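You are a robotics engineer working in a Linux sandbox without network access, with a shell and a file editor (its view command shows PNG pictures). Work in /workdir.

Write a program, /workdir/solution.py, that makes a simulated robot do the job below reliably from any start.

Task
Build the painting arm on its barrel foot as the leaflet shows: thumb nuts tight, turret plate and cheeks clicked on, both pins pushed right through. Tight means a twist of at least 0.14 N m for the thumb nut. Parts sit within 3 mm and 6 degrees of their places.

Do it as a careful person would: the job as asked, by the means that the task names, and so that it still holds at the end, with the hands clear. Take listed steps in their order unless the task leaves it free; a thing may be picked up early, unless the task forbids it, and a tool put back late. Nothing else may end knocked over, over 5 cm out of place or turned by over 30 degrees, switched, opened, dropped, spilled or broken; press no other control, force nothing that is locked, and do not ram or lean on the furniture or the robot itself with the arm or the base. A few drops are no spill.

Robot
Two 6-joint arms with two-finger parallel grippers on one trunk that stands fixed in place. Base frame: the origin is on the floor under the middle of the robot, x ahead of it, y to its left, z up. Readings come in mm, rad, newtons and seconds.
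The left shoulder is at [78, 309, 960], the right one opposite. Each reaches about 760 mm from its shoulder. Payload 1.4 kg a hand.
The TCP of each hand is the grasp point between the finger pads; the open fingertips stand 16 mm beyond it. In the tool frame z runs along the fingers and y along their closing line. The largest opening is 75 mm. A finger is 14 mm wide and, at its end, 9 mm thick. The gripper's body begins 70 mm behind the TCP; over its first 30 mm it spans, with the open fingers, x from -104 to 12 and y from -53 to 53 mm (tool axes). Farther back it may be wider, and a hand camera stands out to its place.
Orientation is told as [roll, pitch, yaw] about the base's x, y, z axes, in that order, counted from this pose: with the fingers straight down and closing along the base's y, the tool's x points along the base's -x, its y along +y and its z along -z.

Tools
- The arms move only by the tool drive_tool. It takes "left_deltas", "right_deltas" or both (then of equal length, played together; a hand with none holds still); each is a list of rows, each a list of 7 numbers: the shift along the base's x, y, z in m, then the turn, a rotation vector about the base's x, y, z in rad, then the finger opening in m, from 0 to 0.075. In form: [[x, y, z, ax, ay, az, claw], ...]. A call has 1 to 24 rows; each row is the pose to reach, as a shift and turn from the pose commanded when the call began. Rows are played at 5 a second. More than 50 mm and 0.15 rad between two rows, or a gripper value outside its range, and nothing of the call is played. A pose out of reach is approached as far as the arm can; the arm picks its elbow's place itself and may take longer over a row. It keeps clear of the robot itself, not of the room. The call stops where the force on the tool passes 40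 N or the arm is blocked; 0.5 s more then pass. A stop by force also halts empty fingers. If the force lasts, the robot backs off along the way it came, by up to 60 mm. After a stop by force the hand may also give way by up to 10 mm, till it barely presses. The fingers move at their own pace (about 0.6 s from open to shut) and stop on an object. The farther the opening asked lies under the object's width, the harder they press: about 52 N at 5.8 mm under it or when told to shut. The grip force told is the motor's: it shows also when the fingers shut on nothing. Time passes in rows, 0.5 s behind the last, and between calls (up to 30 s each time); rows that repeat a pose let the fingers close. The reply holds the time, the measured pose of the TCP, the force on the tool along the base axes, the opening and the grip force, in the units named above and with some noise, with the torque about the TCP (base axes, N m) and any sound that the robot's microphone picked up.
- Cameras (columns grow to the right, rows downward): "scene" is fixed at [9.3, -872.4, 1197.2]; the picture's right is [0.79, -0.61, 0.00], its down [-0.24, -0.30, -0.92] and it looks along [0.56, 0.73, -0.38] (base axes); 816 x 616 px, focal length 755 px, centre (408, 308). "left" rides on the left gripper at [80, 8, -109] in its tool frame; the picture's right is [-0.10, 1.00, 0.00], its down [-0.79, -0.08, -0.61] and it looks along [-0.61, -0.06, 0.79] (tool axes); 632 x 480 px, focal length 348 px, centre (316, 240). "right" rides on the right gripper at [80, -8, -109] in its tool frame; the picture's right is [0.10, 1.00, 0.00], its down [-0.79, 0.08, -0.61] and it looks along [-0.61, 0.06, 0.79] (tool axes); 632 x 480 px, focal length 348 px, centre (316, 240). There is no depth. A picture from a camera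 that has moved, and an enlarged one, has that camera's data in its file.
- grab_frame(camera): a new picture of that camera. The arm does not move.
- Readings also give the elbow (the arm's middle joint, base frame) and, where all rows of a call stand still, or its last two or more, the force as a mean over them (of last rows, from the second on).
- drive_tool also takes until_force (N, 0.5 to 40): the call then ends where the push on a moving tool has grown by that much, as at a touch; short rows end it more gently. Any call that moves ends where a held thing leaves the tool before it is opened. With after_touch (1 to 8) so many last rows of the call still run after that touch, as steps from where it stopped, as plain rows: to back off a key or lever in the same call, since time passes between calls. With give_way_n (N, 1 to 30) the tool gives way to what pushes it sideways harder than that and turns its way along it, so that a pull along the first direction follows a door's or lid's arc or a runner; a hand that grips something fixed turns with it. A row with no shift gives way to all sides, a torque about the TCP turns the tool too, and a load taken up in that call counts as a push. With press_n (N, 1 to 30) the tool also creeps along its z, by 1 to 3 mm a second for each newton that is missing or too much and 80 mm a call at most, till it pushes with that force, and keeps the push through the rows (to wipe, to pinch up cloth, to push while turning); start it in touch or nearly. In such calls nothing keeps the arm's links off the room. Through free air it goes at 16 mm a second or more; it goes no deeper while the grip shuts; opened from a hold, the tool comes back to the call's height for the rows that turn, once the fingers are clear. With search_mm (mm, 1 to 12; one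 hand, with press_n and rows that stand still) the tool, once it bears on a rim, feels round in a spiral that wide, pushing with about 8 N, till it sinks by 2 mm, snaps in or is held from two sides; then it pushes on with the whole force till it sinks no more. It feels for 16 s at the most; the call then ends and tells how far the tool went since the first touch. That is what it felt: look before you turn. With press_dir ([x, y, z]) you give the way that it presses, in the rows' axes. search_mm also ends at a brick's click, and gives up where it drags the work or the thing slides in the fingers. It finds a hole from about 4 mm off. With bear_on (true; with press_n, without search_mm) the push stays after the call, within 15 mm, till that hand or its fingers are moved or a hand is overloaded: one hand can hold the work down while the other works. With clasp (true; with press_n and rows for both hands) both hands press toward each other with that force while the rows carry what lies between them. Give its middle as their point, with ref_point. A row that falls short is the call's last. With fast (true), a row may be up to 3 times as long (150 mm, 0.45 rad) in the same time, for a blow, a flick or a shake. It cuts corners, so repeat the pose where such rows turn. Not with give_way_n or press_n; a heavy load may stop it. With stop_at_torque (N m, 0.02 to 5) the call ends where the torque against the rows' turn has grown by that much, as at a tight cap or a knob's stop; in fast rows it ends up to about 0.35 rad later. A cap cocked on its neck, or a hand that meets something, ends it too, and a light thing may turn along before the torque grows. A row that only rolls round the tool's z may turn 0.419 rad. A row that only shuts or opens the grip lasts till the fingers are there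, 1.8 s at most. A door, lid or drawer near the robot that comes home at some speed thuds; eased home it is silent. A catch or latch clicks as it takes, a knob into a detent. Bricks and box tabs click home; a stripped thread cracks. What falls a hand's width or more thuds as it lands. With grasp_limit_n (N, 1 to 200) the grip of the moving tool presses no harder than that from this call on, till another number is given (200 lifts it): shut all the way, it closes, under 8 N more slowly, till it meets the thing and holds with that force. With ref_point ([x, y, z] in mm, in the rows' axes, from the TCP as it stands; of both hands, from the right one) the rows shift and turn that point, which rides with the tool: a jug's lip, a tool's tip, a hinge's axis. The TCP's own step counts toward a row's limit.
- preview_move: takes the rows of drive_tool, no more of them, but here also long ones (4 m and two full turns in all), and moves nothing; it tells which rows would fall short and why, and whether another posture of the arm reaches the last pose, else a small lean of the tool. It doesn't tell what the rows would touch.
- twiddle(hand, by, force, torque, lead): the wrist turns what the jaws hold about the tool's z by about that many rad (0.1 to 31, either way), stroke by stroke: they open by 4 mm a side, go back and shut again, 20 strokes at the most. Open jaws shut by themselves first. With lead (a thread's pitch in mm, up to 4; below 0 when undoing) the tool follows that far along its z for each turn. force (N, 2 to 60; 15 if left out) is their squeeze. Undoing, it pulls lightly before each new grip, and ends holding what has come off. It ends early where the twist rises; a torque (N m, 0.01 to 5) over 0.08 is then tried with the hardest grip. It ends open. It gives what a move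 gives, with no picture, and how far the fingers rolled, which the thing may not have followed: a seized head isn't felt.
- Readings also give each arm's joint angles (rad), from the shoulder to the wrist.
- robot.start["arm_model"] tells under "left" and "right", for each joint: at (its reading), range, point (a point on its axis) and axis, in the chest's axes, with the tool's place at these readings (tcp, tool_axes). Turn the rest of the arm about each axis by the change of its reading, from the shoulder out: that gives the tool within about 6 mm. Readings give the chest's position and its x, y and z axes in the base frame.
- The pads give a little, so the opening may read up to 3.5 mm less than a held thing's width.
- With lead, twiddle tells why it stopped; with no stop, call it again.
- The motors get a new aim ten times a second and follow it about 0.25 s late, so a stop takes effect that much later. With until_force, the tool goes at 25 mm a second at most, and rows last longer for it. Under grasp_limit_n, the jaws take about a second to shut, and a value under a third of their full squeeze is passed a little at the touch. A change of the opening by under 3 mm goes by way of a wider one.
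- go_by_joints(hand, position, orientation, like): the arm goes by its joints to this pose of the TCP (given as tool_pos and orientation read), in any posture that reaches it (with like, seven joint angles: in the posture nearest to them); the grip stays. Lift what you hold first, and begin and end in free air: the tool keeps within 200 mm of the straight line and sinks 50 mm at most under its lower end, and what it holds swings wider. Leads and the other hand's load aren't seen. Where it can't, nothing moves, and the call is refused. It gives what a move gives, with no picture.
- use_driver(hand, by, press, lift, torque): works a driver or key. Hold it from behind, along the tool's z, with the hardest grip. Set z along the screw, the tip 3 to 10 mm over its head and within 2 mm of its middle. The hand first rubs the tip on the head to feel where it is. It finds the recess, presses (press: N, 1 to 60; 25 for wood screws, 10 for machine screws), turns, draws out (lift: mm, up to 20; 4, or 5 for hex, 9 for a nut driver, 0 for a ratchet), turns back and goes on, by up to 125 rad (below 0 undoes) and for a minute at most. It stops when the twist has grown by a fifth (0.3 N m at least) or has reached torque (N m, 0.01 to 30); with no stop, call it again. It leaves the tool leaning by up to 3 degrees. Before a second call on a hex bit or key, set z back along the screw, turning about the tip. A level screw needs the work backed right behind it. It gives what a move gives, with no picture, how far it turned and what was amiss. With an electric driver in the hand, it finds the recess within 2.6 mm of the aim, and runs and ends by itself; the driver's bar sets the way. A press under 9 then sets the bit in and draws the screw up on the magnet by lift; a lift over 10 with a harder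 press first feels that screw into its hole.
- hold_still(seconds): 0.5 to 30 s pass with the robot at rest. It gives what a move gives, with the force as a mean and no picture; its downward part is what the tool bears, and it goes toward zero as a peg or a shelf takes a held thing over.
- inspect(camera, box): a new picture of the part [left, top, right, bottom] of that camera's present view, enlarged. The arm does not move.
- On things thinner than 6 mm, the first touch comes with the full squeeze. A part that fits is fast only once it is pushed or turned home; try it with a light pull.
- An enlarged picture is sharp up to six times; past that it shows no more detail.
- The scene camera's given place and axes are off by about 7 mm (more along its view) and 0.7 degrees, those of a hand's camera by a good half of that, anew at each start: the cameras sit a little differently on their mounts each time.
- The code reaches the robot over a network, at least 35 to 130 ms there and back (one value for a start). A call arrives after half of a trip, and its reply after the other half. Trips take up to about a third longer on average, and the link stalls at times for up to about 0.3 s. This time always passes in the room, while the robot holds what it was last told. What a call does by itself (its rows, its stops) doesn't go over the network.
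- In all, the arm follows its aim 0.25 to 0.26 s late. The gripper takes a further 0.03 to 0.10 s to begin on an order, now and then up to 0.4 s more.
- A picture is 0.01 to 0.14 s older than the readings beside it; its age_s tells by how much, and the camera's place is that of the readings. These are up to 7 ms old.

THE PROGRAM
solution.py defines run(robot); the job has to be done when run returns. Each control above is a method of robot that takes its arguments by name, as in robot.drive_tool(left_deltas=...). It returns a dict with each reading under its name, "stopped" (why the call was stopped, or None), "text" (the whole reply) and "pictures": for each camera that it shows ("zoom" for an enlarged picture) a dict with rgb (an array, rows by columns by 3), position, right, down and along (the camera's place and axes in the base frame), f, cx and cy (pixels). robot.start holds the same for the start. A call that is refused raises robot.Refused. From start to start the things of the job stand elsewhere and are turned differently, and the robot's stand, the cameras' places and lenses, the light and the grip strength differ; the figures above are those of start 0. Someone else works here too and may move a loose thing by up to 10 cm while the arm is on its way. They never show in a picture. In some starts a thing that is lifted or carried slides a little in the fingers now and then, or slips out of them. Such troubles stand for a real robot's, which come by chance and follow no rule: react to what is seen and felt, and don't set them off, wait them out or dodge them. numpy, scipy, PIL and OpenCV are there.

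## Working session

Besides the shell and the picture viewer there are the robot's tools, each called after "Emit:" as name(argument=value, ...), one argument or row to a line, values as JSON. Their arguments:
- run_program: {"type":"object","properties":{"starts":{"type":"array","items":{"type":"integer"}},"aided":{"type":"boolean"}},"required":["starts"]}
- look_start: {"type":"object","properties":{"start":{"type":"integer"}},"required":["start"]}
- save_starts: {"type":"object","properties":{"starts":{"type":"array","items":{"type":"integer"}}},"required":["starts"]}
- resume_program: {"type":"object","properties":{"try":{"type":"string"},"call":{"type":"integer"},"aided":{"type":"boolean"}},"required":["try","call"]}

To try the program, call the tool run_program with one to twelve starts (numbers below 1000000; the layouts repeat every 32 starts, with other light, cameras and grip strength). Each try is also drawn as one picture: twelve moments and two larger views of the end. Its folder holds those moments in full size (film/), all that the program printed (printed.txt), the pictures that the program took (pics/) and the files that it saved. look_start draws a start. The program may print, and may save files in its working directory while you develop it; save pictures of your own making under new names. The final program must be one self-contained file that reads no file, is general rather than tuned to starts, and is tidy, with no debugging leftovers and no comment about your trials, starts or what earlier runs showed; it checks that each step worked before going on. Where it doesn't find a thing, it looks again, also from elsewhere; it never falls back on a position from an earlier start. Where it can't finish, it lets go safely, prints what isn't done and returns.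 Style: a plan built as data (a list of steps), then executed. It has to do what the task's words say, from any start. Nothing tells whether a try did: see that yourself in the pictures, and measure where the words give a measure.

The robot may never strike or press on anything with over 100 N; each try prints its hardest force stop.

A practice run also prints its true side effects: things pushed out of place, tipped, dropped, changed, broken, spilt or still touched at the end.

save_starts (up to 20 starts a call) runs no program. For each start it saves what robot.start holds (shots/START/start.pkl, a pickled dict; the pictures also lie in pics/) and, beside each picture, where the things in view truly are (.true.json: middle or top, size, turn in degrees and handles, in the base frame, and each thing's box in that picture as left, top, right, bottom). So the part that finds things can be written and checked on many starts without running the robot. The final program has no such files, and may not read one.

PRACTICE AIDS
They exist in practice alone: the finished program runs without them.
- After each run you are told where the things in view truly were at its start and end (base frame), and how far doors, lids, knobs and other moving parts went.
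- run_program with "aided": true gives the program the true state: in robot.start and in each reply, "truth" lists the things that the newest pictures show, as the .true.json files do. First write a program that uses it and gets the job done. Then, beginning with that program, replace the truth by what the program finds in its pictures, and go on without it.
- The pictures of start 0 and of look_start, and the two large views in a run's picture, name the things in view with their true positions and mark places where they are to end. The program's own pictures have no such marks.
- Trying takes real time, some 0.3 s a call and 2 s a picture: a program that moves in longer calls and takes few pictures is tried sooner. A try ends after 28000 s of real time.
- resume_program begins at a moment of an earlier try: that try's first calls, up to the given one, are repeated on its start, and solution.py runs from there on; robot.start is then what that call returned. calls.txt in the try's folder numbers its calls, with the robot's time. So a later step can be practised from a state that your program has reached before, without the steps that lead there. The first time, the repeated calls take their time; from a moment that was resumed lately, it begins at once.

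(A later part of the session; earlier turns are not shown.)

View /workdir/view/a.png

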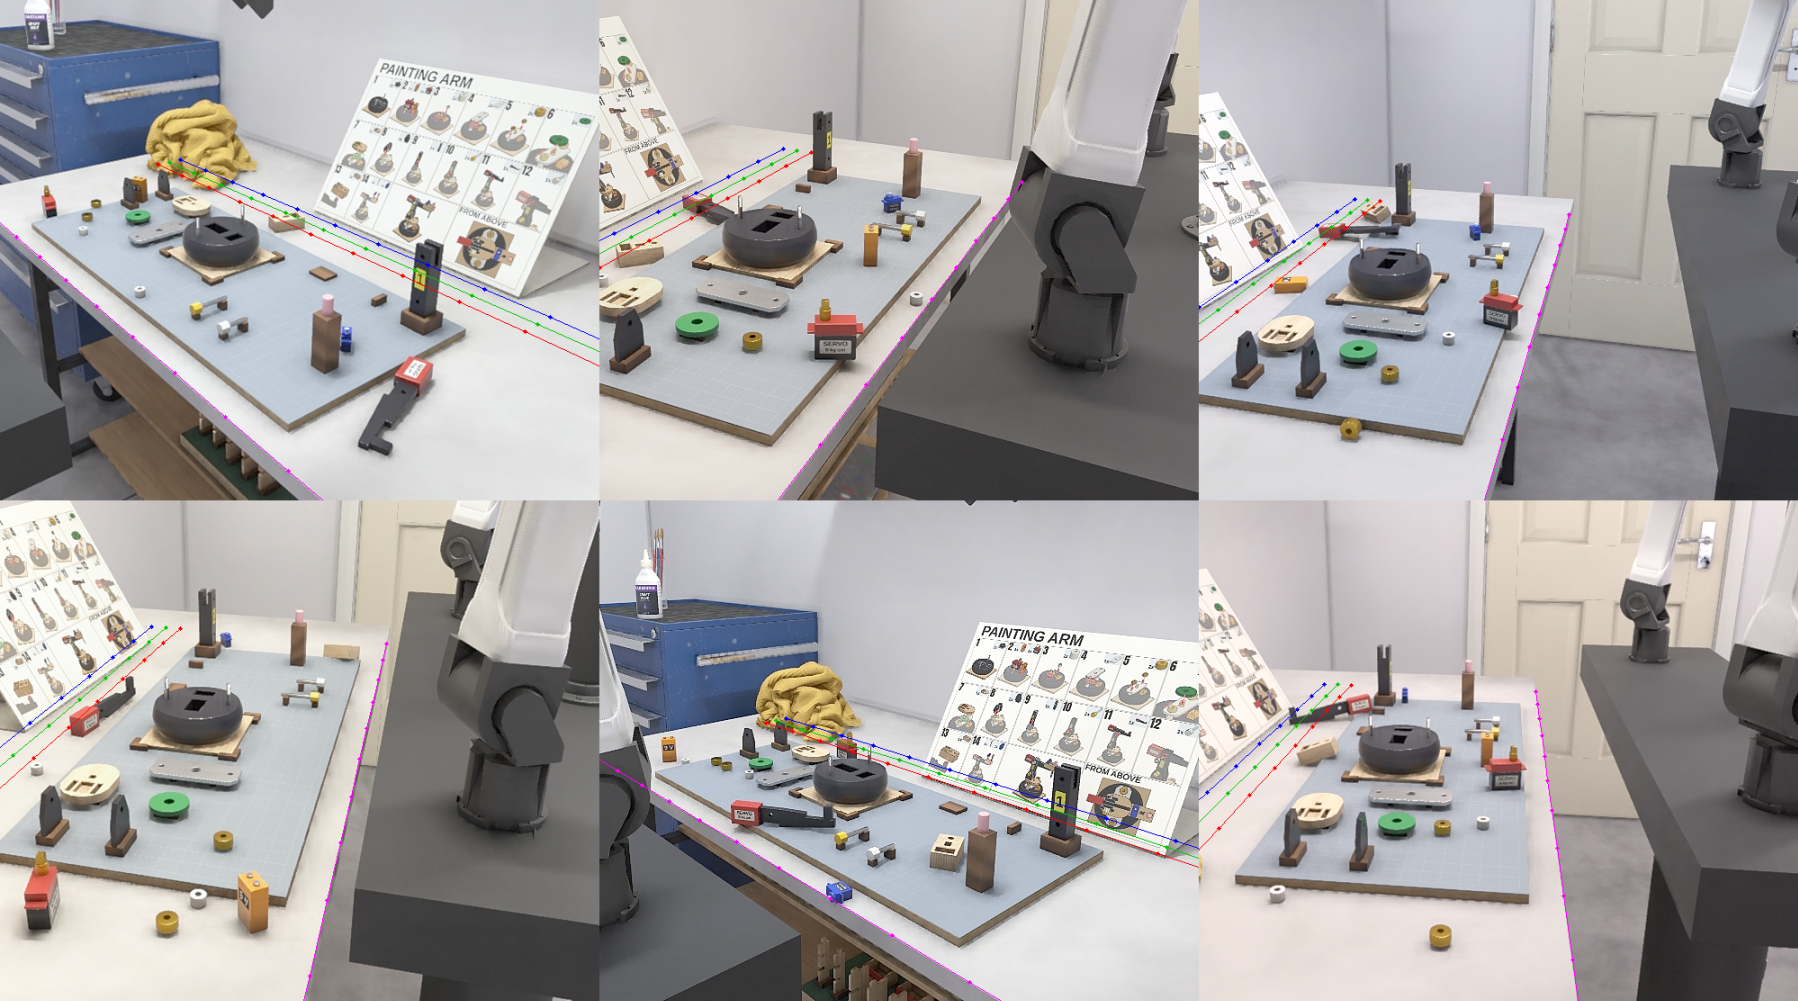

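```bash
cd /workdir && wc -l src/*.py && cat solution.py && cat dev/mode.json && ls dev
```

```text
  104 src/00_geom.py
  147 src/10_shapes.py
  175 src/20_kit.py
  201 src/25_arm.py
  223 src/30_vision.py
  130 src/35_locate.py
  104 src/40_room.py
  183 src/45_find.py
  147 src/50_grasp.py
   48 src/55_plan.py
  240 src/60_bench.py
  252 src/70_build.py
 1954 total
import sys
sys.path.insert(0,'/workdir/dev')
from harness import *
def run(robot):
    b,mode=begin(robot)
    try:
        if mode.get('script'): exec(open('/workdir/dev/'+mode['script']).read(),{**globals(),'b':b,'mode':mode})
        else:
            lib.UPTO=mode.get("upto")
            b.build()
    except Exception: log(traceback.format_exc());print(traceback.format_exc()[-70:])
    log('END cpu',time.process_time())
{"resync":1,"1":{"only":["far spacer","near spacer","bridge plate","far thumb nut","near thumb nut"]},
 "9":{"only":["base servo","turret plate","far cheek","near cheek","upper link","shoulder pin","forearm","elbow pin","wrist block","wrist servo","brush"]},
 "15":{"only":["base servo","turret plate","far cheek","near cheek","upper link","shoulder pin","forearm","elbow pin"]}}
__pycache__
body_D.pkl
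cad.py
cam.py
dims.json
err.pkl
err.py
fitcad.py
fitfinger.py
found_0.pkl
found_1.pkl
found_11.pkl
found_12.pkl
found_13.pkl
found_15.pkl
found_2.pkl
found_3.pkl
found_5.pkl
found_6.pkl
found_9.pkl
g1.py
g2.py
g3.py
harness.py
hb.py
kin.py
lg.sh
lib.py
loc0.py
loc1.py
loc2.py
mock.py
mode.json
ortho.py
ov.py
s_body.py
s_finger.py
s_nut.py
s_stair.py
s_survey.py
scenes.pkl
sheet.py
show.py
t1.py
t_aim.py
t_aim2.py
t_body.py
t_body2.py
t_body3.py
t_col.py
t_droop.py
t_find.py
t_kal.py
t_leaf.py
t_mat.py
t_plan.py
t_top.py
t_why.py
truth.py
txt.py
```

```bash
cd /workdir && cat src/00_geom.py src/10_shapes.py src/20_kit.py src/25_arm.py
```

```text
import functools
import itertools
from dataclasses import dataclass, field

import cv2
import numpy as np
from scipy import ndimage
from scipy.linalg import block_diag
from scipy.spatial import ConvexHull, cKDTree
from scipy.spatial.transform import Rotation

# ---------------------------------------------------------------- poses (mm, rad)

EX, EY, EZ = np.eye(3)
DEG = np.pi / 180
norm = np.linalg.norm


def vec(*values):
    return np.array(values, float)


def unit(v):
    return np.asarray(v, float) / np.maximum(norm(v, axis=-1, keepdims=True), 1e-9)


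def rot(v):
    return cv2.Rodrigues(np.asarray(v, float))[0]


def rotvec(R):
    return Rotation.from_matrix(R).as_rotvec()


def rx(a):
    c, s = np.cos(a), np.sin(a)
    return np.array([[1, 0, 0], [0, c, -s], [0, s, c]])


def ry(a):
    c, s = np.cos(a), np.sin(a)
    return np.array([[c, 0, s], [0, 1, 0], [-s, 0, c]])


def rz(a):
    c, s = np.cos(a), np.sin(a)
    return np.array([[c, -s, 0], [s, c, 0], [0, 0, 1]])


def pose(p=(0, 0, 0), R=None):
    T = np.eye(4)
    T[:3, 3] = p
    if R is not None:
        T[:3, :3] = R
    return T


def inv(T):
    return pose(-T[:3, :3].T @ T[:3, 3], T[:3, :3].T)


def put(T, points):
    return np.asarray(points, float) @ T[:3, :3].T + T[:3, 3]


def shifted(T, shift):
    T = T.copy()
    T[..., :3, 3] += shift
    return T


def backed(T, distance):
    """Tool poses drawn back along their fingers."""
    return shifted(T, -distance * T[..., :3, 2])


def nudged(T, step, pivot=None):
    """T turned by step[3:] about the pivot (its own origin if none), then shifted by step[:3]."""
    pivot = T[:3, 3] if pivot is None else pivot
    R = rot(step[3:])
    return pose(pivot + R @ (T[:3, 3] - pivot) + step[:3], R @ T[:3, :3])


def gap(A, B):
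    """The shift and turn that lead from pose A to pose B."""
    return np.r_[B[:3, 3] - A[:3, 3], rotvec(B[:3, :3] @ A[:3, :3].T)]


def angle(a, b):
    return np.arccos(np.clip(unit(a) @ unit(b), -1, 1))


def aligning(a, b):
    """The least turn that brings direction a onto direction b."""
    return rot(unit(np.cross(a, b)) * angle(a, b))


def spread(shift, turn, R=None):
    """Covariance of a pose from its deviations in mm and degrees, along the axes R."""
    C = np.diag(np.r_[np.broadcast_to(shift, 3), np.broadcast_to(turn, 3) * DEG] ** 2)
    A = np.kron(np.eye(2), np.eye(3) if R is None else R)
    return A @ C @ A.T


# ---------------------------------------------------------------- shapes

def rect(u0, u1, v0, v1):
    return [(u0, v0), (u1, v0), (u1, v1), (u0, v1)]


def circle(u, v, r, n=24, phase=0.0):
    a = phase + np.arange(n) * 2 * np.pi / n
    r = r * 2 / (1 + np.cos(np.pi / n)) if n > 16 else r
    return np.c_[u + r * np.cos(a), v + r * np.sin(a)]


def layer(outline, at, axis=2):
    """A flat outline set across the given axis."""
    return np.insert(np.asarray(outline, float), axis, at, axis=1)


def prism(outline, lo, hi, axis=2):
    return np.r_[layer(outline, lo, axis), layer(outline, hi, axis)]


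def box(x0, x1, y0, y1, z0, z1):
    return prism(rect(x0, x1, y0, y1), z0, z1)


def turned(u, v, profile, axis=2, n=24):
    """A round body from (radius, height) pairs."""
    return np.vstack([layer(circle(u, v, r, n), at, axis) for r, at in profile])


def mark(outline, at, axis=2, side=1, weight=1.0):
    """A line on a flat face: the rim of a hole or a label."""
    return layer(outline, at, axis), side * np.eye(3)[axis], weight


class Solid:
    """A convex body."""

    def __init__(self, points):
        hull = ConvexHull(points)
        self.corners = points[hull.vertices]
        planes = hull.equations[np.unique(hull.equations.round(4) + 0.0, axis=0, return_index=True)[1]]
        self.normals, self.offsets = planes[:, :3], planes[:, 3]
        self.centre = (points.min(0) + points.max(0)) / 2
        self.radius = norm(points - self.centre, axis=1).max()
        self.edges = []
        for i, neighbours in enumerate(hull.neighbors):
            for k, j in enumerate(neighbours):
                n1, n2 = hull.equations[i, :3], hull.equations[j, :3]
                if i < j and n1 @ n2 < 0.99995:
                    self.edges.append((*points[np.delete(hull.simplices[i], k)], n1, n2))

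    def distance(self, points):
        """How far the points lie outside, at least (negative inside)."""
        return (points @ self.normals.T + self.offsets).max(-1)

    def hides(self, eye, points, swell):
        """Which of the lines of sight from the eye to the points pass through it."""
        rays = points - eye
        along = np.clip(rays @ (self.centre - eye) / (rays * rays).sum(1), 0, 1)
        hidden = norm(eye + along[:, None] * rays - self.centre, axis=1) < self.radius + max(swell, 0)
        if hidden.any():
            rate = rays[hidden] @ self.normals.T
            rate[np.abs(rate) < 1e-9] = 1e-9
            t = -(self.normals @ eye + self.offsets - swell) / rate
            enter = np.where(rate < 0, t, 0).max(1).clip(0)
            hidden[hidden] = enter < np.minimum(np.where(rate > 0, t, 1).min(1), 1)
        return hidden


class Shape:
    """Convex bodies and the lines on them, sampled as points along the edges that a camera may see."""

    def __init__(self, bodies, marks=(), step=1.0):
        self.solids = [Solid(np.asarray(b, float)) for b in bodies]
        self.corners = np.vstack([s.corners for s in self.solids])
        self.centre = (self.corners.min(0) + self.corners.max(0)) / 2
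        self.radius = norm(self.corners - self.centre, axis=1).max()
        lines = [(*e, k, 1.0) for k, s in enumerate(self.solids) for e in s.edges]
        lines += [(a, b, n, n, -1, w) for loop, n, w in marks for a, b in zip(loop, np.roll(loop, 1, 0))]
        a, b, n1, n2, owner, weight = (np.array(column) for column in zip(*lines))
        count = np.maximum(np.round(norm(b - a, axis=1) / step), 1).astype(int)
        line = np.repeat(np.arange(len(a)), count)
        share = np.concatenate([(np.arange(n) + 0.5) / n for n in count])
        points = a[line] + share[:, None] * (b - a)[line]
        keep = ~self.seams(points, n1[line], n2[line], owner[line])
        line = line[keep]
        self.points, self.tangents, self.weights = points[keep], unit(b - a)[line], weight[line]
        self.n1, self.n2 = n1[line], n2[line]
        self.smooth = ((n1 * n2).sum(1) > 0.9)[line] & (owner[line] >= 0)
        self.hull = self.corners[ConvexHull(self.corners).vertices]

    def seams(self, points, n1, n2, owner):
        """Which edge points are buried in, or flush with, another of the bodies."""
        def inside(direction):
            found = np.zeros(len(points), bool)
            for k, solid in enumerate(self.solids):
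                found |= (solid.distance(points + 0.2 * direction) < 0) & (owner != k)
            return found

        cos = (n1 * n2).sum(1, keepdims=True)
        t1, t2 = unit(cos * n1 - n2), unit(cos * n2 - n1)
        buried = inside(t1 + 0.4 * n1) & inside(t2 + 0.4 * n2)
        flush = [inside(-t - 0.4 * n) & ~inside(-t + 0.4 * n) for t, n in ((t1, n1), (t2, n2))]
        return (buried | flush[0] | flush[1]) & (owner >= 0)

    def distance(self, points):
        return np.min([solid.distance(points) for solid in self.solids], 0)

    @functools.cache
    def cover(self, step):
        """Points all over its surface, about a step apart."""
        clouds = [self.points]
        for solid in self.solids:
            lows, highs = solid.corners.min(0), solid.corners.max(0)
            ticks = [np.linspace(a, b, int((b - a) / step) + 2) for a, b in zip(lows, highs)]
            lattice = np.stack(np.meshgrid(*ticks), -1).reshape(-1, 3)
            heights = lattice @ solid.normals.T + solid.offsets
            clouds.append(lattice - heights.max(1, keepdims=True) * solid.normals[heights.argmax(1)])
        points = np.vstack(clouds)
        points = points[np.abs(self.distance(points)) < 0.3]
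        return np.r_[self.hull, points[np.unique(np.round(points / step), axis=0, return_index=True)[1]]]


def placed(bodies, swell=-0.06):
    """The convex pieces of (shape, pose) bodies, as obstacles to sight: (solid, pose into its frame, swell)."""
    return [(solid, back, swell) for shape, T in bodies for back in [inv(T)] for solid in shape.solids]


def before(obstacles, eye, centre, radius):
    """Those obstacles that may hide some of a ball from the eye."""
    if not obstacles:
        return []
    backs, middles, radii = (np.array(column) for column in zip(*[(b, s.centre, s.radius) for s, b, _ in obstacles]))
    middles = np.einsum("kji,kj->ki", backs[:, :3, :3], middles - backs[:, :3, 3])
    along = np.clip((middles - eye) @ (centre - eye) / norm(centre - eye) ** 2, 0, 1)
    near = norm(eye + along[:, None] * (centre - eye) - middles, axis=1) < radii + along * radius + 2
    return [o for o in itertools.compress(obstacles, near) if o[0].hides(put(o[1], eye), put(o[1], [centre]), radius)[0]]


def hidden_by(obstacles, eye, points):
    hidden = np.zeros(len(points), bool)
    for solid, back, swell in obstacles:
        hidden |= solid.hides(put(back, eye), put(back, points), swell)
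    return hidden


# ---------------------------------------------------------------- the kit
# Places are in the mat's frame: its origin is on the mat under the barrel's middle, its axes lie as the
# robot's do. Each part's own frame is turned as it is in the finished arm.

RANDOM = np.random.default_rng(0)
MAT_HEIGHT, TABLE = 752.0, -12.0


def mirrored(body, *axes):
    bodies = [np.asarray(body, float)]
    for axis in axes:
        bodies += [b * np.where(np.arange(b.shape[1]) == axis, -1, 1) for b in bodies]
    return bodies


def through(outline, lo, hi, axis=2):
    return [mark(outline, lo, axis, -1), mark(outline, hi, axis, 1)]


def turns(count, axis=EZ):
    return [pose(R=rot(axis * 2 * np.pi * k / count)) for k in range(count)]


def either_way_up(variants, height):
    return variants + [pose((0, 0, height), rx(np.pi)) @ V for V in variants]


def across(axis, width, *points):
    """Grips as (point between the pads, closing axis, width), the better ones first."""
    return [(vec(*p), axis, width, 0.1 * k) for k, p in enumerate(points)]


class Kind:
    """A sort of part: its shape, colour, grips, and the turns that leave it looking the same."""

    def __init__(self, colour, bodies, marks, grips, variants=None, step=1.0, tinted=slice(None)):
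        self.colour, self.grips, self.variants = colour, grips, variants or turns(1)
        self.shape = Shape(bodies, marks, step)
        inside = RANDOM.uniform(self.shape.corners.min(0), self.shape.corners.max(0), (900, 3))
        inside = inside[self.shape.distance(inside) < -0.5][:150]
        in_colour = np.min([solid.distance(inside) for solid in self.shape.solids[tinted]], 0) < 0
        self.tinted, self.untinted = inside[in_colour], inside[~in_colour]
        self.tinted_corners = np.vstack([solid.corners for solid in self.shape.solids[tinted]])
        self.flips = []
        for axis in (0 * EX, EX, EY, EZ):
            flip = nudged(pose(), np.r_[0, 0, 0, np.pi * axis], self.shape.centre)
            if not any(np.allclose((known @ V)[:3, :3], flip[:3, :3]) for known in self.flips for V in self.variants):
                self.flips.append(flip)
        volumes = [ConvexHull(s.corners).volume for s in self.shape.solids]
        self.middle = np.average([s.corners.mean(0) for s in self.shape.solids], 0, volumes)

    def symmetry(self, T):
        """In how many turns about the vertical it looks the same when it lies so."""
        return sum(angle(T[2, :3], T[2, :3] @ V[:3, :3]) < 0.01 for V in self.variants)

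    def rests(self):
        """The ways it can lie on a level at z = 0, each with the lean that would tip it."""
        hull, rests, downs = ConvexHull(self.shape.corners), [], []
        for plane in np.unique(hull.equations.round(3) + 0.0, axis=0):
            T = pose(R=aligning(plane[:3], -EZ) if plane[2] < 0.999 else rx(np.pi))
            corners = put(T, self.shape.corners) - put(T, self.middle)
            height = -corners[:, 2].min()
            foot = corners[corners[:, 2] < 0.3 - height, :2]
            lean = np.arctan2(-ConvexHull(foot, qhull_options="QJ").equations[:, 2].max(), height)
            if lean > 4 * DEG and not any(angle(V[:3, :3] @ plane[:3], d) < 0.14 for d in downs for V in self.variants):
                downs.append(plane[:3])
                rests.append((shifted(T, height * EZ - put(T, self.middle)), lean))
        return rests


def pin(colour, length):
    head = prism(circle(0, 0, 7.55, 8, np.pi / 8), -12, 0, 0)
    shaft = turned(0, 0, [(3, 0), (3, length - 2.4), (1.4, length)], 0)
    grips = across(EY, 14, (-7, 0, 0), (-9, 0, 0))
    return Kind(colour, [head, shaft], [], grips, turns(8, EX), 0.8, slice(1))


def forearm():
    def bar(*outline):
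        return prism(outline, -3.85, 3.85, 0)

    bodies = [box(-9.85, 9.85, 16.1, 57.7, -16.7, 11.9), bar(*rect(-12.35, 12.35, -11.8, 10.1)),
              bar((12.35, 10.1), (16.1, 10.1), (16.1, -16.7), (13.4, -16.7), (12.35, -15.7)),
              bar((-12.35, 10.1), (-16.9, 10.1), (-51.9, 8.3), (-51.9, -13.1), (-16.9, -16.7), (-13.4, -16.7),
                  (-12.35, -15.7)),
              bar((-51.9, 2.1), (-93.8, 2.1), (-93.8, -8.7), (-51.9, -13.1)),
              bar((-89.85, 2.1), (-77.95, 2.1), (-77.95, 20.5), (-79, 21.6), (-88.8, 21.6), (-89.85, 20.5))]
    marks = through(circle(0, 0, 3.25), -3.85, 3.85, 0) + through(rect(22, 52.2, -8.9, 5.3), -9.85, 9.85, 0)
    grips = (across(EX, 20, (0, 26, 3), (0, 37, 0), (0, 48, 0)) + across(EX, 8, (0, -26, 2), (0, -40, 0))
             + across(EZ, 28.6, (0, 26, -2.4), (0, 37, -2.4), (0, 48, -2.4), (3, 30, -2.4), (-3, 30, -2.4))
             + across(EZ, 22, (0, 0, -0.85)))
    return Kind("red", bodies, marks, grips, tinted=slice(1))


SERVO = Kind(
    "red",
    [box(-9.85, 9.85, -9.9, 29.9, 30.4, 39.1), box(-9.85, 9.85, -16.9, 36.9, 28, 30.4),
     box(-9.85, 9.85, -9.9, 29.9, 0, 28), turned(0, 0, [(5.5, 39.1), (5.5, 50.9)]),
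     np.r_[box(-3.85, 3.85, -3.85, 3.85, 50.9, 58.2), layer(rect(-2.65, 2.65, -2.65, 2.65), 59.8)]],
    through(rect(-5.2, 24.9, 6.6, 20.9), -9.85, 9.85, 0),
    across(EX, 20, (0, 12, 35), (0, 12, 37), (0, 22, 35), (0, 0, 35), (0, 10, 24)) + across(EY, 40, (0, 10, 18)),
    tinted=slice(2))
BATTERY = Kind(
    "orange", [box(-13, 13, -8.45, 8.45, 0, 45.9), *mirrored(turned(6.4, 0, [(2.95, 45.9), (2.95, 48.3)]), 0)],
    [mark(rect(-10, 10, 23.3, 35), s * 8.45, 1, s, 0.4) for s in (1, -1)],
    across(EX, 26, (0, 0, 36), (0, 0, 40), (0, 0, 28)) + across(EY, 17, (0, 0, 36), (0, 0, 40), (0, 0, 28)),
    turns(2), tinted=slice(1))
SPACER = Kind("white", [turned(0, 0, [(7.45, 0), (7.45, 11.9)])], through(circle(0, 0, 3.35), 0, 11.9),
              across(EY, 15, (0, 0, 6), (0, 0, 8)), either_way_up(turns(24), 11.9), 0.7)
BRIDGE = Kind(
    "white", [prism(np.vstack(mirrored([(52.95, 11.9), (45, 19.9)], 0, 1)), 0, 4.9)],
    [m for x, r in ((-42, 3.6), (0, 6.4), (42, 3.6)) for m in through(circle(x, 0, r), 0, 4.9)],
    across(EY, 40, *[(s * x, 0, z) for x in (23, 28, 34) for z in (2.5, 5) for s in (1, -1)]),
    either_way_up(turns(2), 4.9))
NUT = Kind("brass", [turned(0, 0, [(9.65, 3), (9.65, 13)]), turned(0, 0, [(7.5, 0), (7.5, 3)])],
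           through(circle(0, 0, 3.35), 0, 13), across(EY, 19.5, (0, 0, 8), (0, 0, 10)), turns(24), 0.8)
RING = Kind("green", [turned(0, 0, [(21.9, 0), (21.9, 5.9)], n=32)], through(circle(0, 0, 6.05), 0, 5.9),
            across(EY, 44, (0, 0, 3), (0, 0, 4.5)), either_way_up(turns(24), 5.9))
TURRET = Kind(
    "wood",
    [prism(np.vstack(mirrored([(28.5, -9.7), (24.2, -20.15), (16.1, -28.2), (5.7, -32.5), (28.5, 22.6),
                               (24.2, 33.05), (16.1, 41.15), (5.7, 45.5)], 0)), 0, 9.9)],
    [*through(rect(-4.05, 4.05, -4.05, 4.05), 0, 9.9), mark(rect(-8.4, 8.4, 12.1, 36.9), 9.9, weight=0.5),
     *[mark(slot, 9.9, weight=0.5) for slot in mirrored(rect(11.8, 18.4, 12.1, 36.9), 0)]],
    across(EX, 57, (0, 19, 6), (0, 21, 6), (0, 19, 9), (0, 6, 6))
    + [(vec(0, 6.5, z), rz(side * a * DEG)[:, 0], 57 + 21 * np.sin(a * DEG), a / 45)
       for a in (22.5, 45) for side in (1, -1) for z in (5, 8)])
CHEEK = Kind(
    "dark", [prism(np.vstack(mirrored([(17.95, 9.9), (17.95, 31.9), (8.9, 53.9)], 0)), -2.9, 2.9, 0),
             box(-2.9, 2.9, -12, 12, 0, 9.9)],
    through(circle(0, 41.8, 3.35), -2.9, 2.9, 0),
    across(EY, 36, (0, 0, 23), (0, 0, 27)) + across(EX, 6, (0, 0, 44), (0, 0, 48)), turns(2))
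LINK = Kind(
    "dark", [box(-11.8, 11.8, -11.8, 11.8, 6, 88), box(-8, 8, -11.8, 11.8, 0, 6),
             *mirrored(prism([(4.25, 88), (11.8, 88), (11.8, 114), (5.1, 114), (4.25, 113)], -11.8, 11.8, 1), 0)],
    [m for o in (circle(0, 38.2, 3.25), circle(0, 100.2, 3.25), rect(-7.2, 7.2, 56.8, 83.3))
     for m in through(o, -11.8, 11.8, 0)],
    across(EY, 24, (0, 0, 98), (0, 0, 106), (0, 0, 78)) + across(EX, 24, (0, 0, 98), (0, 0, 106), (0, 0, 78)),
    turns(2))
SHOULDER_PIN, ELBOW_PIN, FOREARM = pin("brass", 44), pin("white", 32), forearm()
BLOCK = Kind(
    "wood", [box(-15.95, 15.95, -26.95, 28.95, 0, 21.8)],
    [mark(rect(-12.1, 12.1, 11.6, 24.5), 21.8), *through(rect(-4.2, 4.2, -6.2, 6.2), 0, 21.8),
     *through(circle(0, -18, 4.2), 0, 21.8)],
    across(EX, 32, (0, 0, 12), (0, 0, 16), (0, -12, 13), (0, 12, 13), (0, 0, 7))
    + across(EY, 56, (0, 1, 15), (0, 1, 11), (5, 1, 13), (-5, 1, 13), (10, 1, 13), (-10, 1, 13))
    + across(EZ, 22, (0, -9, 11), (8, -9, 11), (-8, -9, 11)))
WRIST_SERVO = Kind(
    "blue", [box(-11.35, 11.35, -6, 6, 0, 22.4), box(-15.8, 15.8, -6, 6, 16, 18.2),
             turned(5.55, 0, [(5.8, 22.4), (5.8, 26.5)]), turned(5.55, 0, [(2.4, 26.5), (2.4, 29.9)])],
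    [], across(EY, 12, (1, 0, 20), (1, 0, 22), (0, 0, 14)) + across(EX, 22.7, (0, 0, 9), (0, 0, 6)),
    step=0.7, tinted=slice(3))
BRUSH = Kind("pink", [turned(0, 0, [(6.45, 0), (6.45, 21.9)]), turned(0, 0, [(3.5, 0), (3.5, -60), (1, -68)])], [],
             across(EY, 13, (0, 0, 12), (0, 0, 15)), turns(24), tinted=slice(1))

BARREL = Kind(
    "dark",
    [turned(0, 0, zip((54, 57.4, 59.5, 59, 55.7), np.linspace(6, 46, 5)), n=64),
     *mirrored(turned(42, 0, [(2.95, 46), (2.95, 74.5), (2, 76.2)]), 0), box(-62, 62, -62, 62, 0, 5.9)],
    [mark(rect(-11.55, 11.55, -11.5, 31.5), 46), mark(rect(-14.5, 14.5, -43.4, -23.8), 46)], [], step=1.5)
MAT = Shape(
    [box(-179.8, 119.8, -359.8, 319.8, TABLE, 0), *mirrored(box(46.6, 70.2, 62.3, 70.2, 0, 7.8), 0, 1),
     *mirrored(box(62.3, 70.2, 46.6, 62.3, 0, 7.8), 0, 1), box(61.6, 98.4, -338.4, -301.6, 0, 19.6),
     box(-91.4, -68.6, -321.4, -298.6, 0, 69.8), box(67.1, 92.9, -159.7, -126.1, 0, 5.6),
     box(67.1, 92.9, -254, -246, 0, 12.3), *[box(x - 9.5, x + 9.5, 261.4, 298.6, 0, 10.5) for x in (-5, 70)]],
    step=2.5)
STANDS = Shape(
    [box(-140, -132, y - 4, y + 4, 0, 8) for y in (-130, -190)]
    + [box(-98, -90, -137, -123, 0, 15), box(-110, -102, -197, -183, 0, 15), box(-65, -5, 115, 135, 0, 8),
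       box(-42, -18, 193, 217, 0, 8), box(52, 88, 160, 214, 0, 8)], step=2.5)
CLOTH = Shape([np.r_[layer(rect(160, 420, 280, 580), TABLE), layer(rect(200, 380, 350, 540), 130)]], step=12)
LEAFLET = Shape([prism([(0, TABLE), (105, 250), (260, 250), (260, TABLE)], -520, 280, 1)], step=50)


# ---------------------------------------------------------------- the arms

SIDES = {"right": 1, "left": -1}
DOWN = np.diag([-1.0, 1, -1])
LOW = vec(-2.583, -1.536, 0.035, -1.536, 0.035, -2.059)
HIGH = vec(3.019, 2.059, 3.054, 1.536, 3.107, 2.059)
WRIST_TO_TCP = vec(44, 0, 166.3)
WIDEST = 75.0
FINGER_SECTIONS = [(16, -5.1, 0, 2.95), (1, -18.3, 0, 5.3), (-14, -32.3, 1, 8.4), (-29, -44.8, 1.75, 15.2),
                   (-42, -62.8, 3.1, 20.1), (-49, -96, 3, 24), (-62, -96, 3, 25)]


def finger(side):
    """One finger with its pad at y = 0."""
    layers = [layer(rect(back, 6.1, side * inner, side * outer), z) for z, back, inner, outer in FINGER_SECTIONS]
    return [np.r_[a, b] for a, b in zip(layers, layers[1:])]


FINGERS = {side: Shape(finger(side)) for side in (1, -1)}
FINGER_STEPS = [(16.3, -7, 8.5), (5.2, -32, 9.7), (-10, -32, 17.5), (-12.7, -53, 17.5), (-33, -81, 23.5), (-47, -96, 26)]
FINGER_BULK = [box(back, 7, 0, outer, z - 24, z) for z, back, outer in FINGER_STEPS]
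FINGER_TIP, FINGER_ROOT = Shape(FINGER_BULK[:2], step=2), Shape(FINGER_BULK[2:], step=4)
PALM = Shape([box(-102, 11, -51, 51, -94, -62), turned(-44, 0, [(29, -92), (29, -192)], n=10),
              box(-94, -70, -18, 18, -112, -92)], step=8)
LENS = Shape([box(73, 104, -22, 22, -137, -106), box(0, 73, -13, 13, -128, -116)], step=8)
LIMBS = [Shape([box(-42, 42, -45, 45, -45, 305)], step=15),
         Shape([np.r_[box(-45, 45, -42, 42, -40, 85), box(200, 282, -42, 42, 22, 96)]], step=15),
         Shape([box(-32, 68, -32, 32, -30, 108)], step=10)]
TRUNK = Shape([box(-62, 152, -425, 425, -167, -104), turned(0, 0, [(112, -104), (112, 500)], n=12),
               *mirrored(turned(60, 300, [(62, -104), (62, 50)], n=10), 1)], step=25)


def off_the_trunk(tools):
    """For tool poses from the chest, whether the robot would let the gripper come that near to its platform."""
    points = np.r_[box(-96, 7, -46, 46, -70, -47), box(-32, 7, -30, 30, -10, 5), box(-60, 7, -38, 38, -33, -13)]
    heights = (points @ tools[:, :3, :3].swapaxes(1, 2) + tools[:, None, :3, 3]) @ TRUNK.solids[0].normals.T
    return norm((heights + TRUNK.solids[0].offsets).clip(0), axis=2).min(1) > 28


def fingers_at(T, opening):
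    return [(FINGERS[side], T @ pose((0, side * opening / 2, 0))) for side in (1, -1)]


def limb_poses(side, q):
    """Upper arm, forearm, wrist and tool for these joint angles, from the chest."""
    A = rz(side * q[0])
    upper = pose(vec(60, -300 * side, 0) + 20 * A[:, 0], A @ ry(q[1]))
    fore = pose(put(upper, (0, 0, 264)), A @ ry(q[1] + q[2] - np.pi / 2))
    W = A @ ry(q[1] + q[2] + q[3] - np.pi)
    wrist = pose(put(fore, (245, 0, 60)) - 74 * W[:, 2], W)
    R = W @ rx(-side * (q[4] - np.pi / 2)) @ rz(-side * q[5]) @ DOWN
    return upper, fore, wrist, pose(wrist[:3, 3] + R @ WRIST_TO_TCP, R)


def joint_axes(side, q):
    """A point on each joint's axis, its direction, and the torque (N m) that the arm's weight puts on it."""
    upper, fore, wrist, tool = limb_poses(side, q)
    points = np.array([(60, -300 * side, 0), upper[:3, 3], fore[:3, 3], put(wrist, (0, 0, 74)), *[wrist[:3, 3]] * 2])
    axes = np.array([side * EZ, *[upper[:3, 1]] * 3, -side * wrist[:3, 0], side * tool[:3, 2]])
    centres = np.r_[(points[1:4] + points[2:5]) / 2, [points[4] + 70 * tool[:3, 2]]]
    borne = vec(1.5, 1.0, 0.5, 0.9) * (vec(1, 2, 3, 5) >= np.arange(6)[:, None])
    levers = (borne[..., None] * (centres - points[:, None])).sum(1)
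    return points, axes, 9.81e-3 * (np.cross(levers, -EZ) * axes).sum(1)


def joints_for(side, T):
    """The joint angles for tool poses (..., 4, 4) from the chest; nan where there are none."""
    R = T[..., :3, :3]
    w = T[..., :3, 3] - R @ WRIST_TO_TCP - (60, -300 * side, 0)
    bearing = np.arctan2(w[..., 1], w[..., 0])
    c, s, U = np.cos(bearing)[..., None], np.sin(bearing)[..., None], R * (-1, 1, -1)
    ahead, left, up = c * U[..., 0, :] + s * U[..., 1, :], c * U[..., 1, :] - s * U[..., 0, :], U[..., 2, :]
    pitch = np.arctan2(ahead[..., 2], up[..., 2])
    front = np.cos(pitch)[..., None] * ahead - np.sin(pitch)[..., None] * up
    r, z = np.hypot(w[..., 0], w[..., 1]) - 20 + 74 * np.sin(pitch), w[..., 2] + 74 * np.cos(pitch)
    forearm_length = np.hypot(245, 60)
    cos = (r * r + z * z - 264 ** 2 - forearm_length ** 2) / (2 * 264 * forearm_length)
    bend = np.where(np.abs(cos) < 0.99, np.arccos(cos.clip(-1, 1)), np.nan)
    shoulder = np.arctan2(r, z) - np.arctan2(forearm_length * np.sin(bend), 264 + forearm_length * cos)
    elbow = bend + np.arctan2(60, 245)
    return np.stack([side * bearing, shoulder, elbow, np.pi + pitch - shoulder - elbow,
                     np.pi / 2 + side * np.arcsin(left[..., 2].clip(-1, 1)),
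                     side * np.arctan2(front[..., 1], front[..., 0])], -1)


def leeway(q):
    """How far the nearest joint is from its end."""
    return np.nan_to_num(np.minimum(q - LOW, HIGH - q).min(-1), nan=-1.0)


class Arm:
    """One arm: where its tool truly is for given joint readings, learned from its camera's pictures.

    The errors are a Kalman filter's state: joint offsets, sag under the arm's weight, the shoulder's place,
    the camera's mount, a local rest that changes slowly with the posture, and the encoders' rounding.
    """
    OFFSET, SAG, BASE, MOUNT, LOCAL, ROUNDING = (slice(k, k + 6) for k in range(0, 36, 6))
    LOCAL_SPREAD, ROUNDING_SPREAD = spread(0.7, 0.12), np.eye(6) * 0.0007 ** 2

    def __init__(self, hand, chest, mount):
        self.hand, self.side, self.chest, self.mount = hand, SIDES[hand], chest, mount
        self.errors = np.zeros(36)
        self.errors[self.SAG] = (0, 0.0008, 0.002, 0.009, 0.025, 0)
        self.cov = block_diag(np.diag((vec(0.6, 0.8, 1.0, 2, 2, 2) * DEG) ** 2),
                              np.diag(vec(0, 0.0006, 0.003, 0.005, 0.01, 0) ** 2), spread((9, 12, 4), 0.5),
                              spread(1.5, 0.4), self.LOCAL_SPREAD, self.ROUNDING_SPREAD)
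        self.q = self.aim = None
        self.aim_checks = 0
        self.opening = self.width = WIDEST
        self.load = None

    def take(self, reply):
        """Takes in the readings of a reply."""
        q = np.delete(reply[self.hand + "_joint angles"], 2)
        self.read = pose(reply[self.hand + "_tool_pos"],
                         Rotation.from_euler("xyz", reply[self.hand + "_orientation"]).as_matrix() @ DOWN)
        self.width = reply[self.hand + "_width"]
        self.force = vec(*reply.get(self.hand + "_mean force", reply[self.hand + "_force"]))
        self.torque = vec(*reply[self.hand + "_wrist_torque"])
        if self.q is not None and (q != self.q).any():
            kept = np.ones(36)
            kept[self.LOCAL], kept[self.ROUNDING] = np.exp(-norm(q - self.q) / 0.5), 0
            self.errors *= kept
            self.cov *= np.outer(kept, kept)
            self.cov[self.LOCAL, self.LOCAL] += (1 - kept[self.LOCAL][0] ** 2) * self.LOCAL_SPREAD
            self.cov[self.ROUNDING, self.ROUNDING] += self.ROUNDING_SPREAD
        self.q = q

    def forget_aim(self):
        """Takes the commanded pose (from the chest) to be the one that is read."""
        self.aim, self.aim_checks = limb_poses(self.side, self.q)[3], 1

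    def check_aim(self):
        """In free air the readings scatter about the commanded pose."""
        self.aim_checks = min(self.aim_checks + 1, 6)
        self.aim = nudged(self.aim, gap(self.aim, limb_poses(self.side, self.q)[3]) / self.aim_checks)

    def aimed(self):
        """The true pose that the tool is commanded to."""
        return self.tool(joints_for(self.side, self.aim))

    def true_angles(self, q):
        e = self.errors
        return q + e[self.OFFSET] + e[self.ROUNDING] * (q is self.q) + e[self.SAG] * joint_axes(self.side, q)[2]

    def base(self):
        return nudged(self.chest, self.errors[self.BASE], put(self.chest, (60, -300 * self.side, 0)))

    def tool(self, q=None):
        """The tool's true pose on the mat for these readings (the present ones if none)."""
        T = self.base() @ limb_poses(self.side, self.true_angles(self.q if q is None else q))[3]
        return nudged(T @ nudged(pose(), self.errors[self.MOUNT]), self.errors[self.LOCAL])

    def slopes(self, pivot):
        """How the tool's pose, about the pivot, changes with the errors."""
        def rigid(R, about):
            return np.block([[R, np.cross(R.T, pivot - about).T], [np.zeros((3, 3)), R]])

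        points, axes, torques = joint_axes(self.side, self.true_angles(self.q))
        base, T = self.base(), self.tool()
        points, axes = put(base, points), axes @ base[:3, :3].T
        J = np.r_[np.cross(axes, pivot - points).T, axes.T]
        return np.c_[J, J * torques, rigid(np.eye(3), points[0]), rigid(T[:3, :3], T[:3, 3]),
                     rigid(np.eye(3), T[:3, 3]), J]

    def camera(self):
        """The camera's pose and its covariance."""
        T = self.tool() @ self.mount
        H = self.slopes(T[:3, 3])
        return T, H @ self.cov @ H.T

    def learn(self, seen, cov):
        """Takes in a measured pose of the camera."""
        before, H = self.errors.copy(), self.slopes(seen[:3, 3])
        gain = self.cov @ H.T @ np.linalg.inv(H @ self.cov @ H.T + cov)
        for _ in range(3):
            self.errors = before + gain @ (gap(self.tool() @ self.mount, seen) + H @ (self.errors - before))
        self.cov = self.cov - gain @ H @ self.cov
        self.cov = (self.cov + self.cov.T) / 2

    def rough_joints(self, T):
        """Joint readings for many true tool poses, good enough to plan with."""
        return joints_for(self.side, inv(self.base()) @ T) - (self.true_angles(UPRIGHT) - UPRIGHT)

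    def joints(self, T):
        """The joint readings at which the tool truly has this pose; nan if there are none."""
        q = self.rough_joints(T)
        for _ in range(2):
            if leeway(q) > -0.5:
                q = q + self.rough_joints(T) - self.rough_joints(self.tool(q))
        return q

    def bodies(self, q=None):
        """The arm as (shape, pose) bodies: two fingers, palm, lens, then the limbs from the wrist back."""
        q = self.q if q is None else q
        T, base = self.tool(q), self.base()
        limbs = [(shape, base @ P) for shape, P in zip(LIMBS, limb_poses(self.side, self.true_angles(q)))]
        return [*fingers_at(T, self.width), (PALM, T), (LENS, T), *limbs[::-1]]


UPRIGHT = vec(0, 0.7, 1.1, 1.3, np.pi / 2, 0)
```

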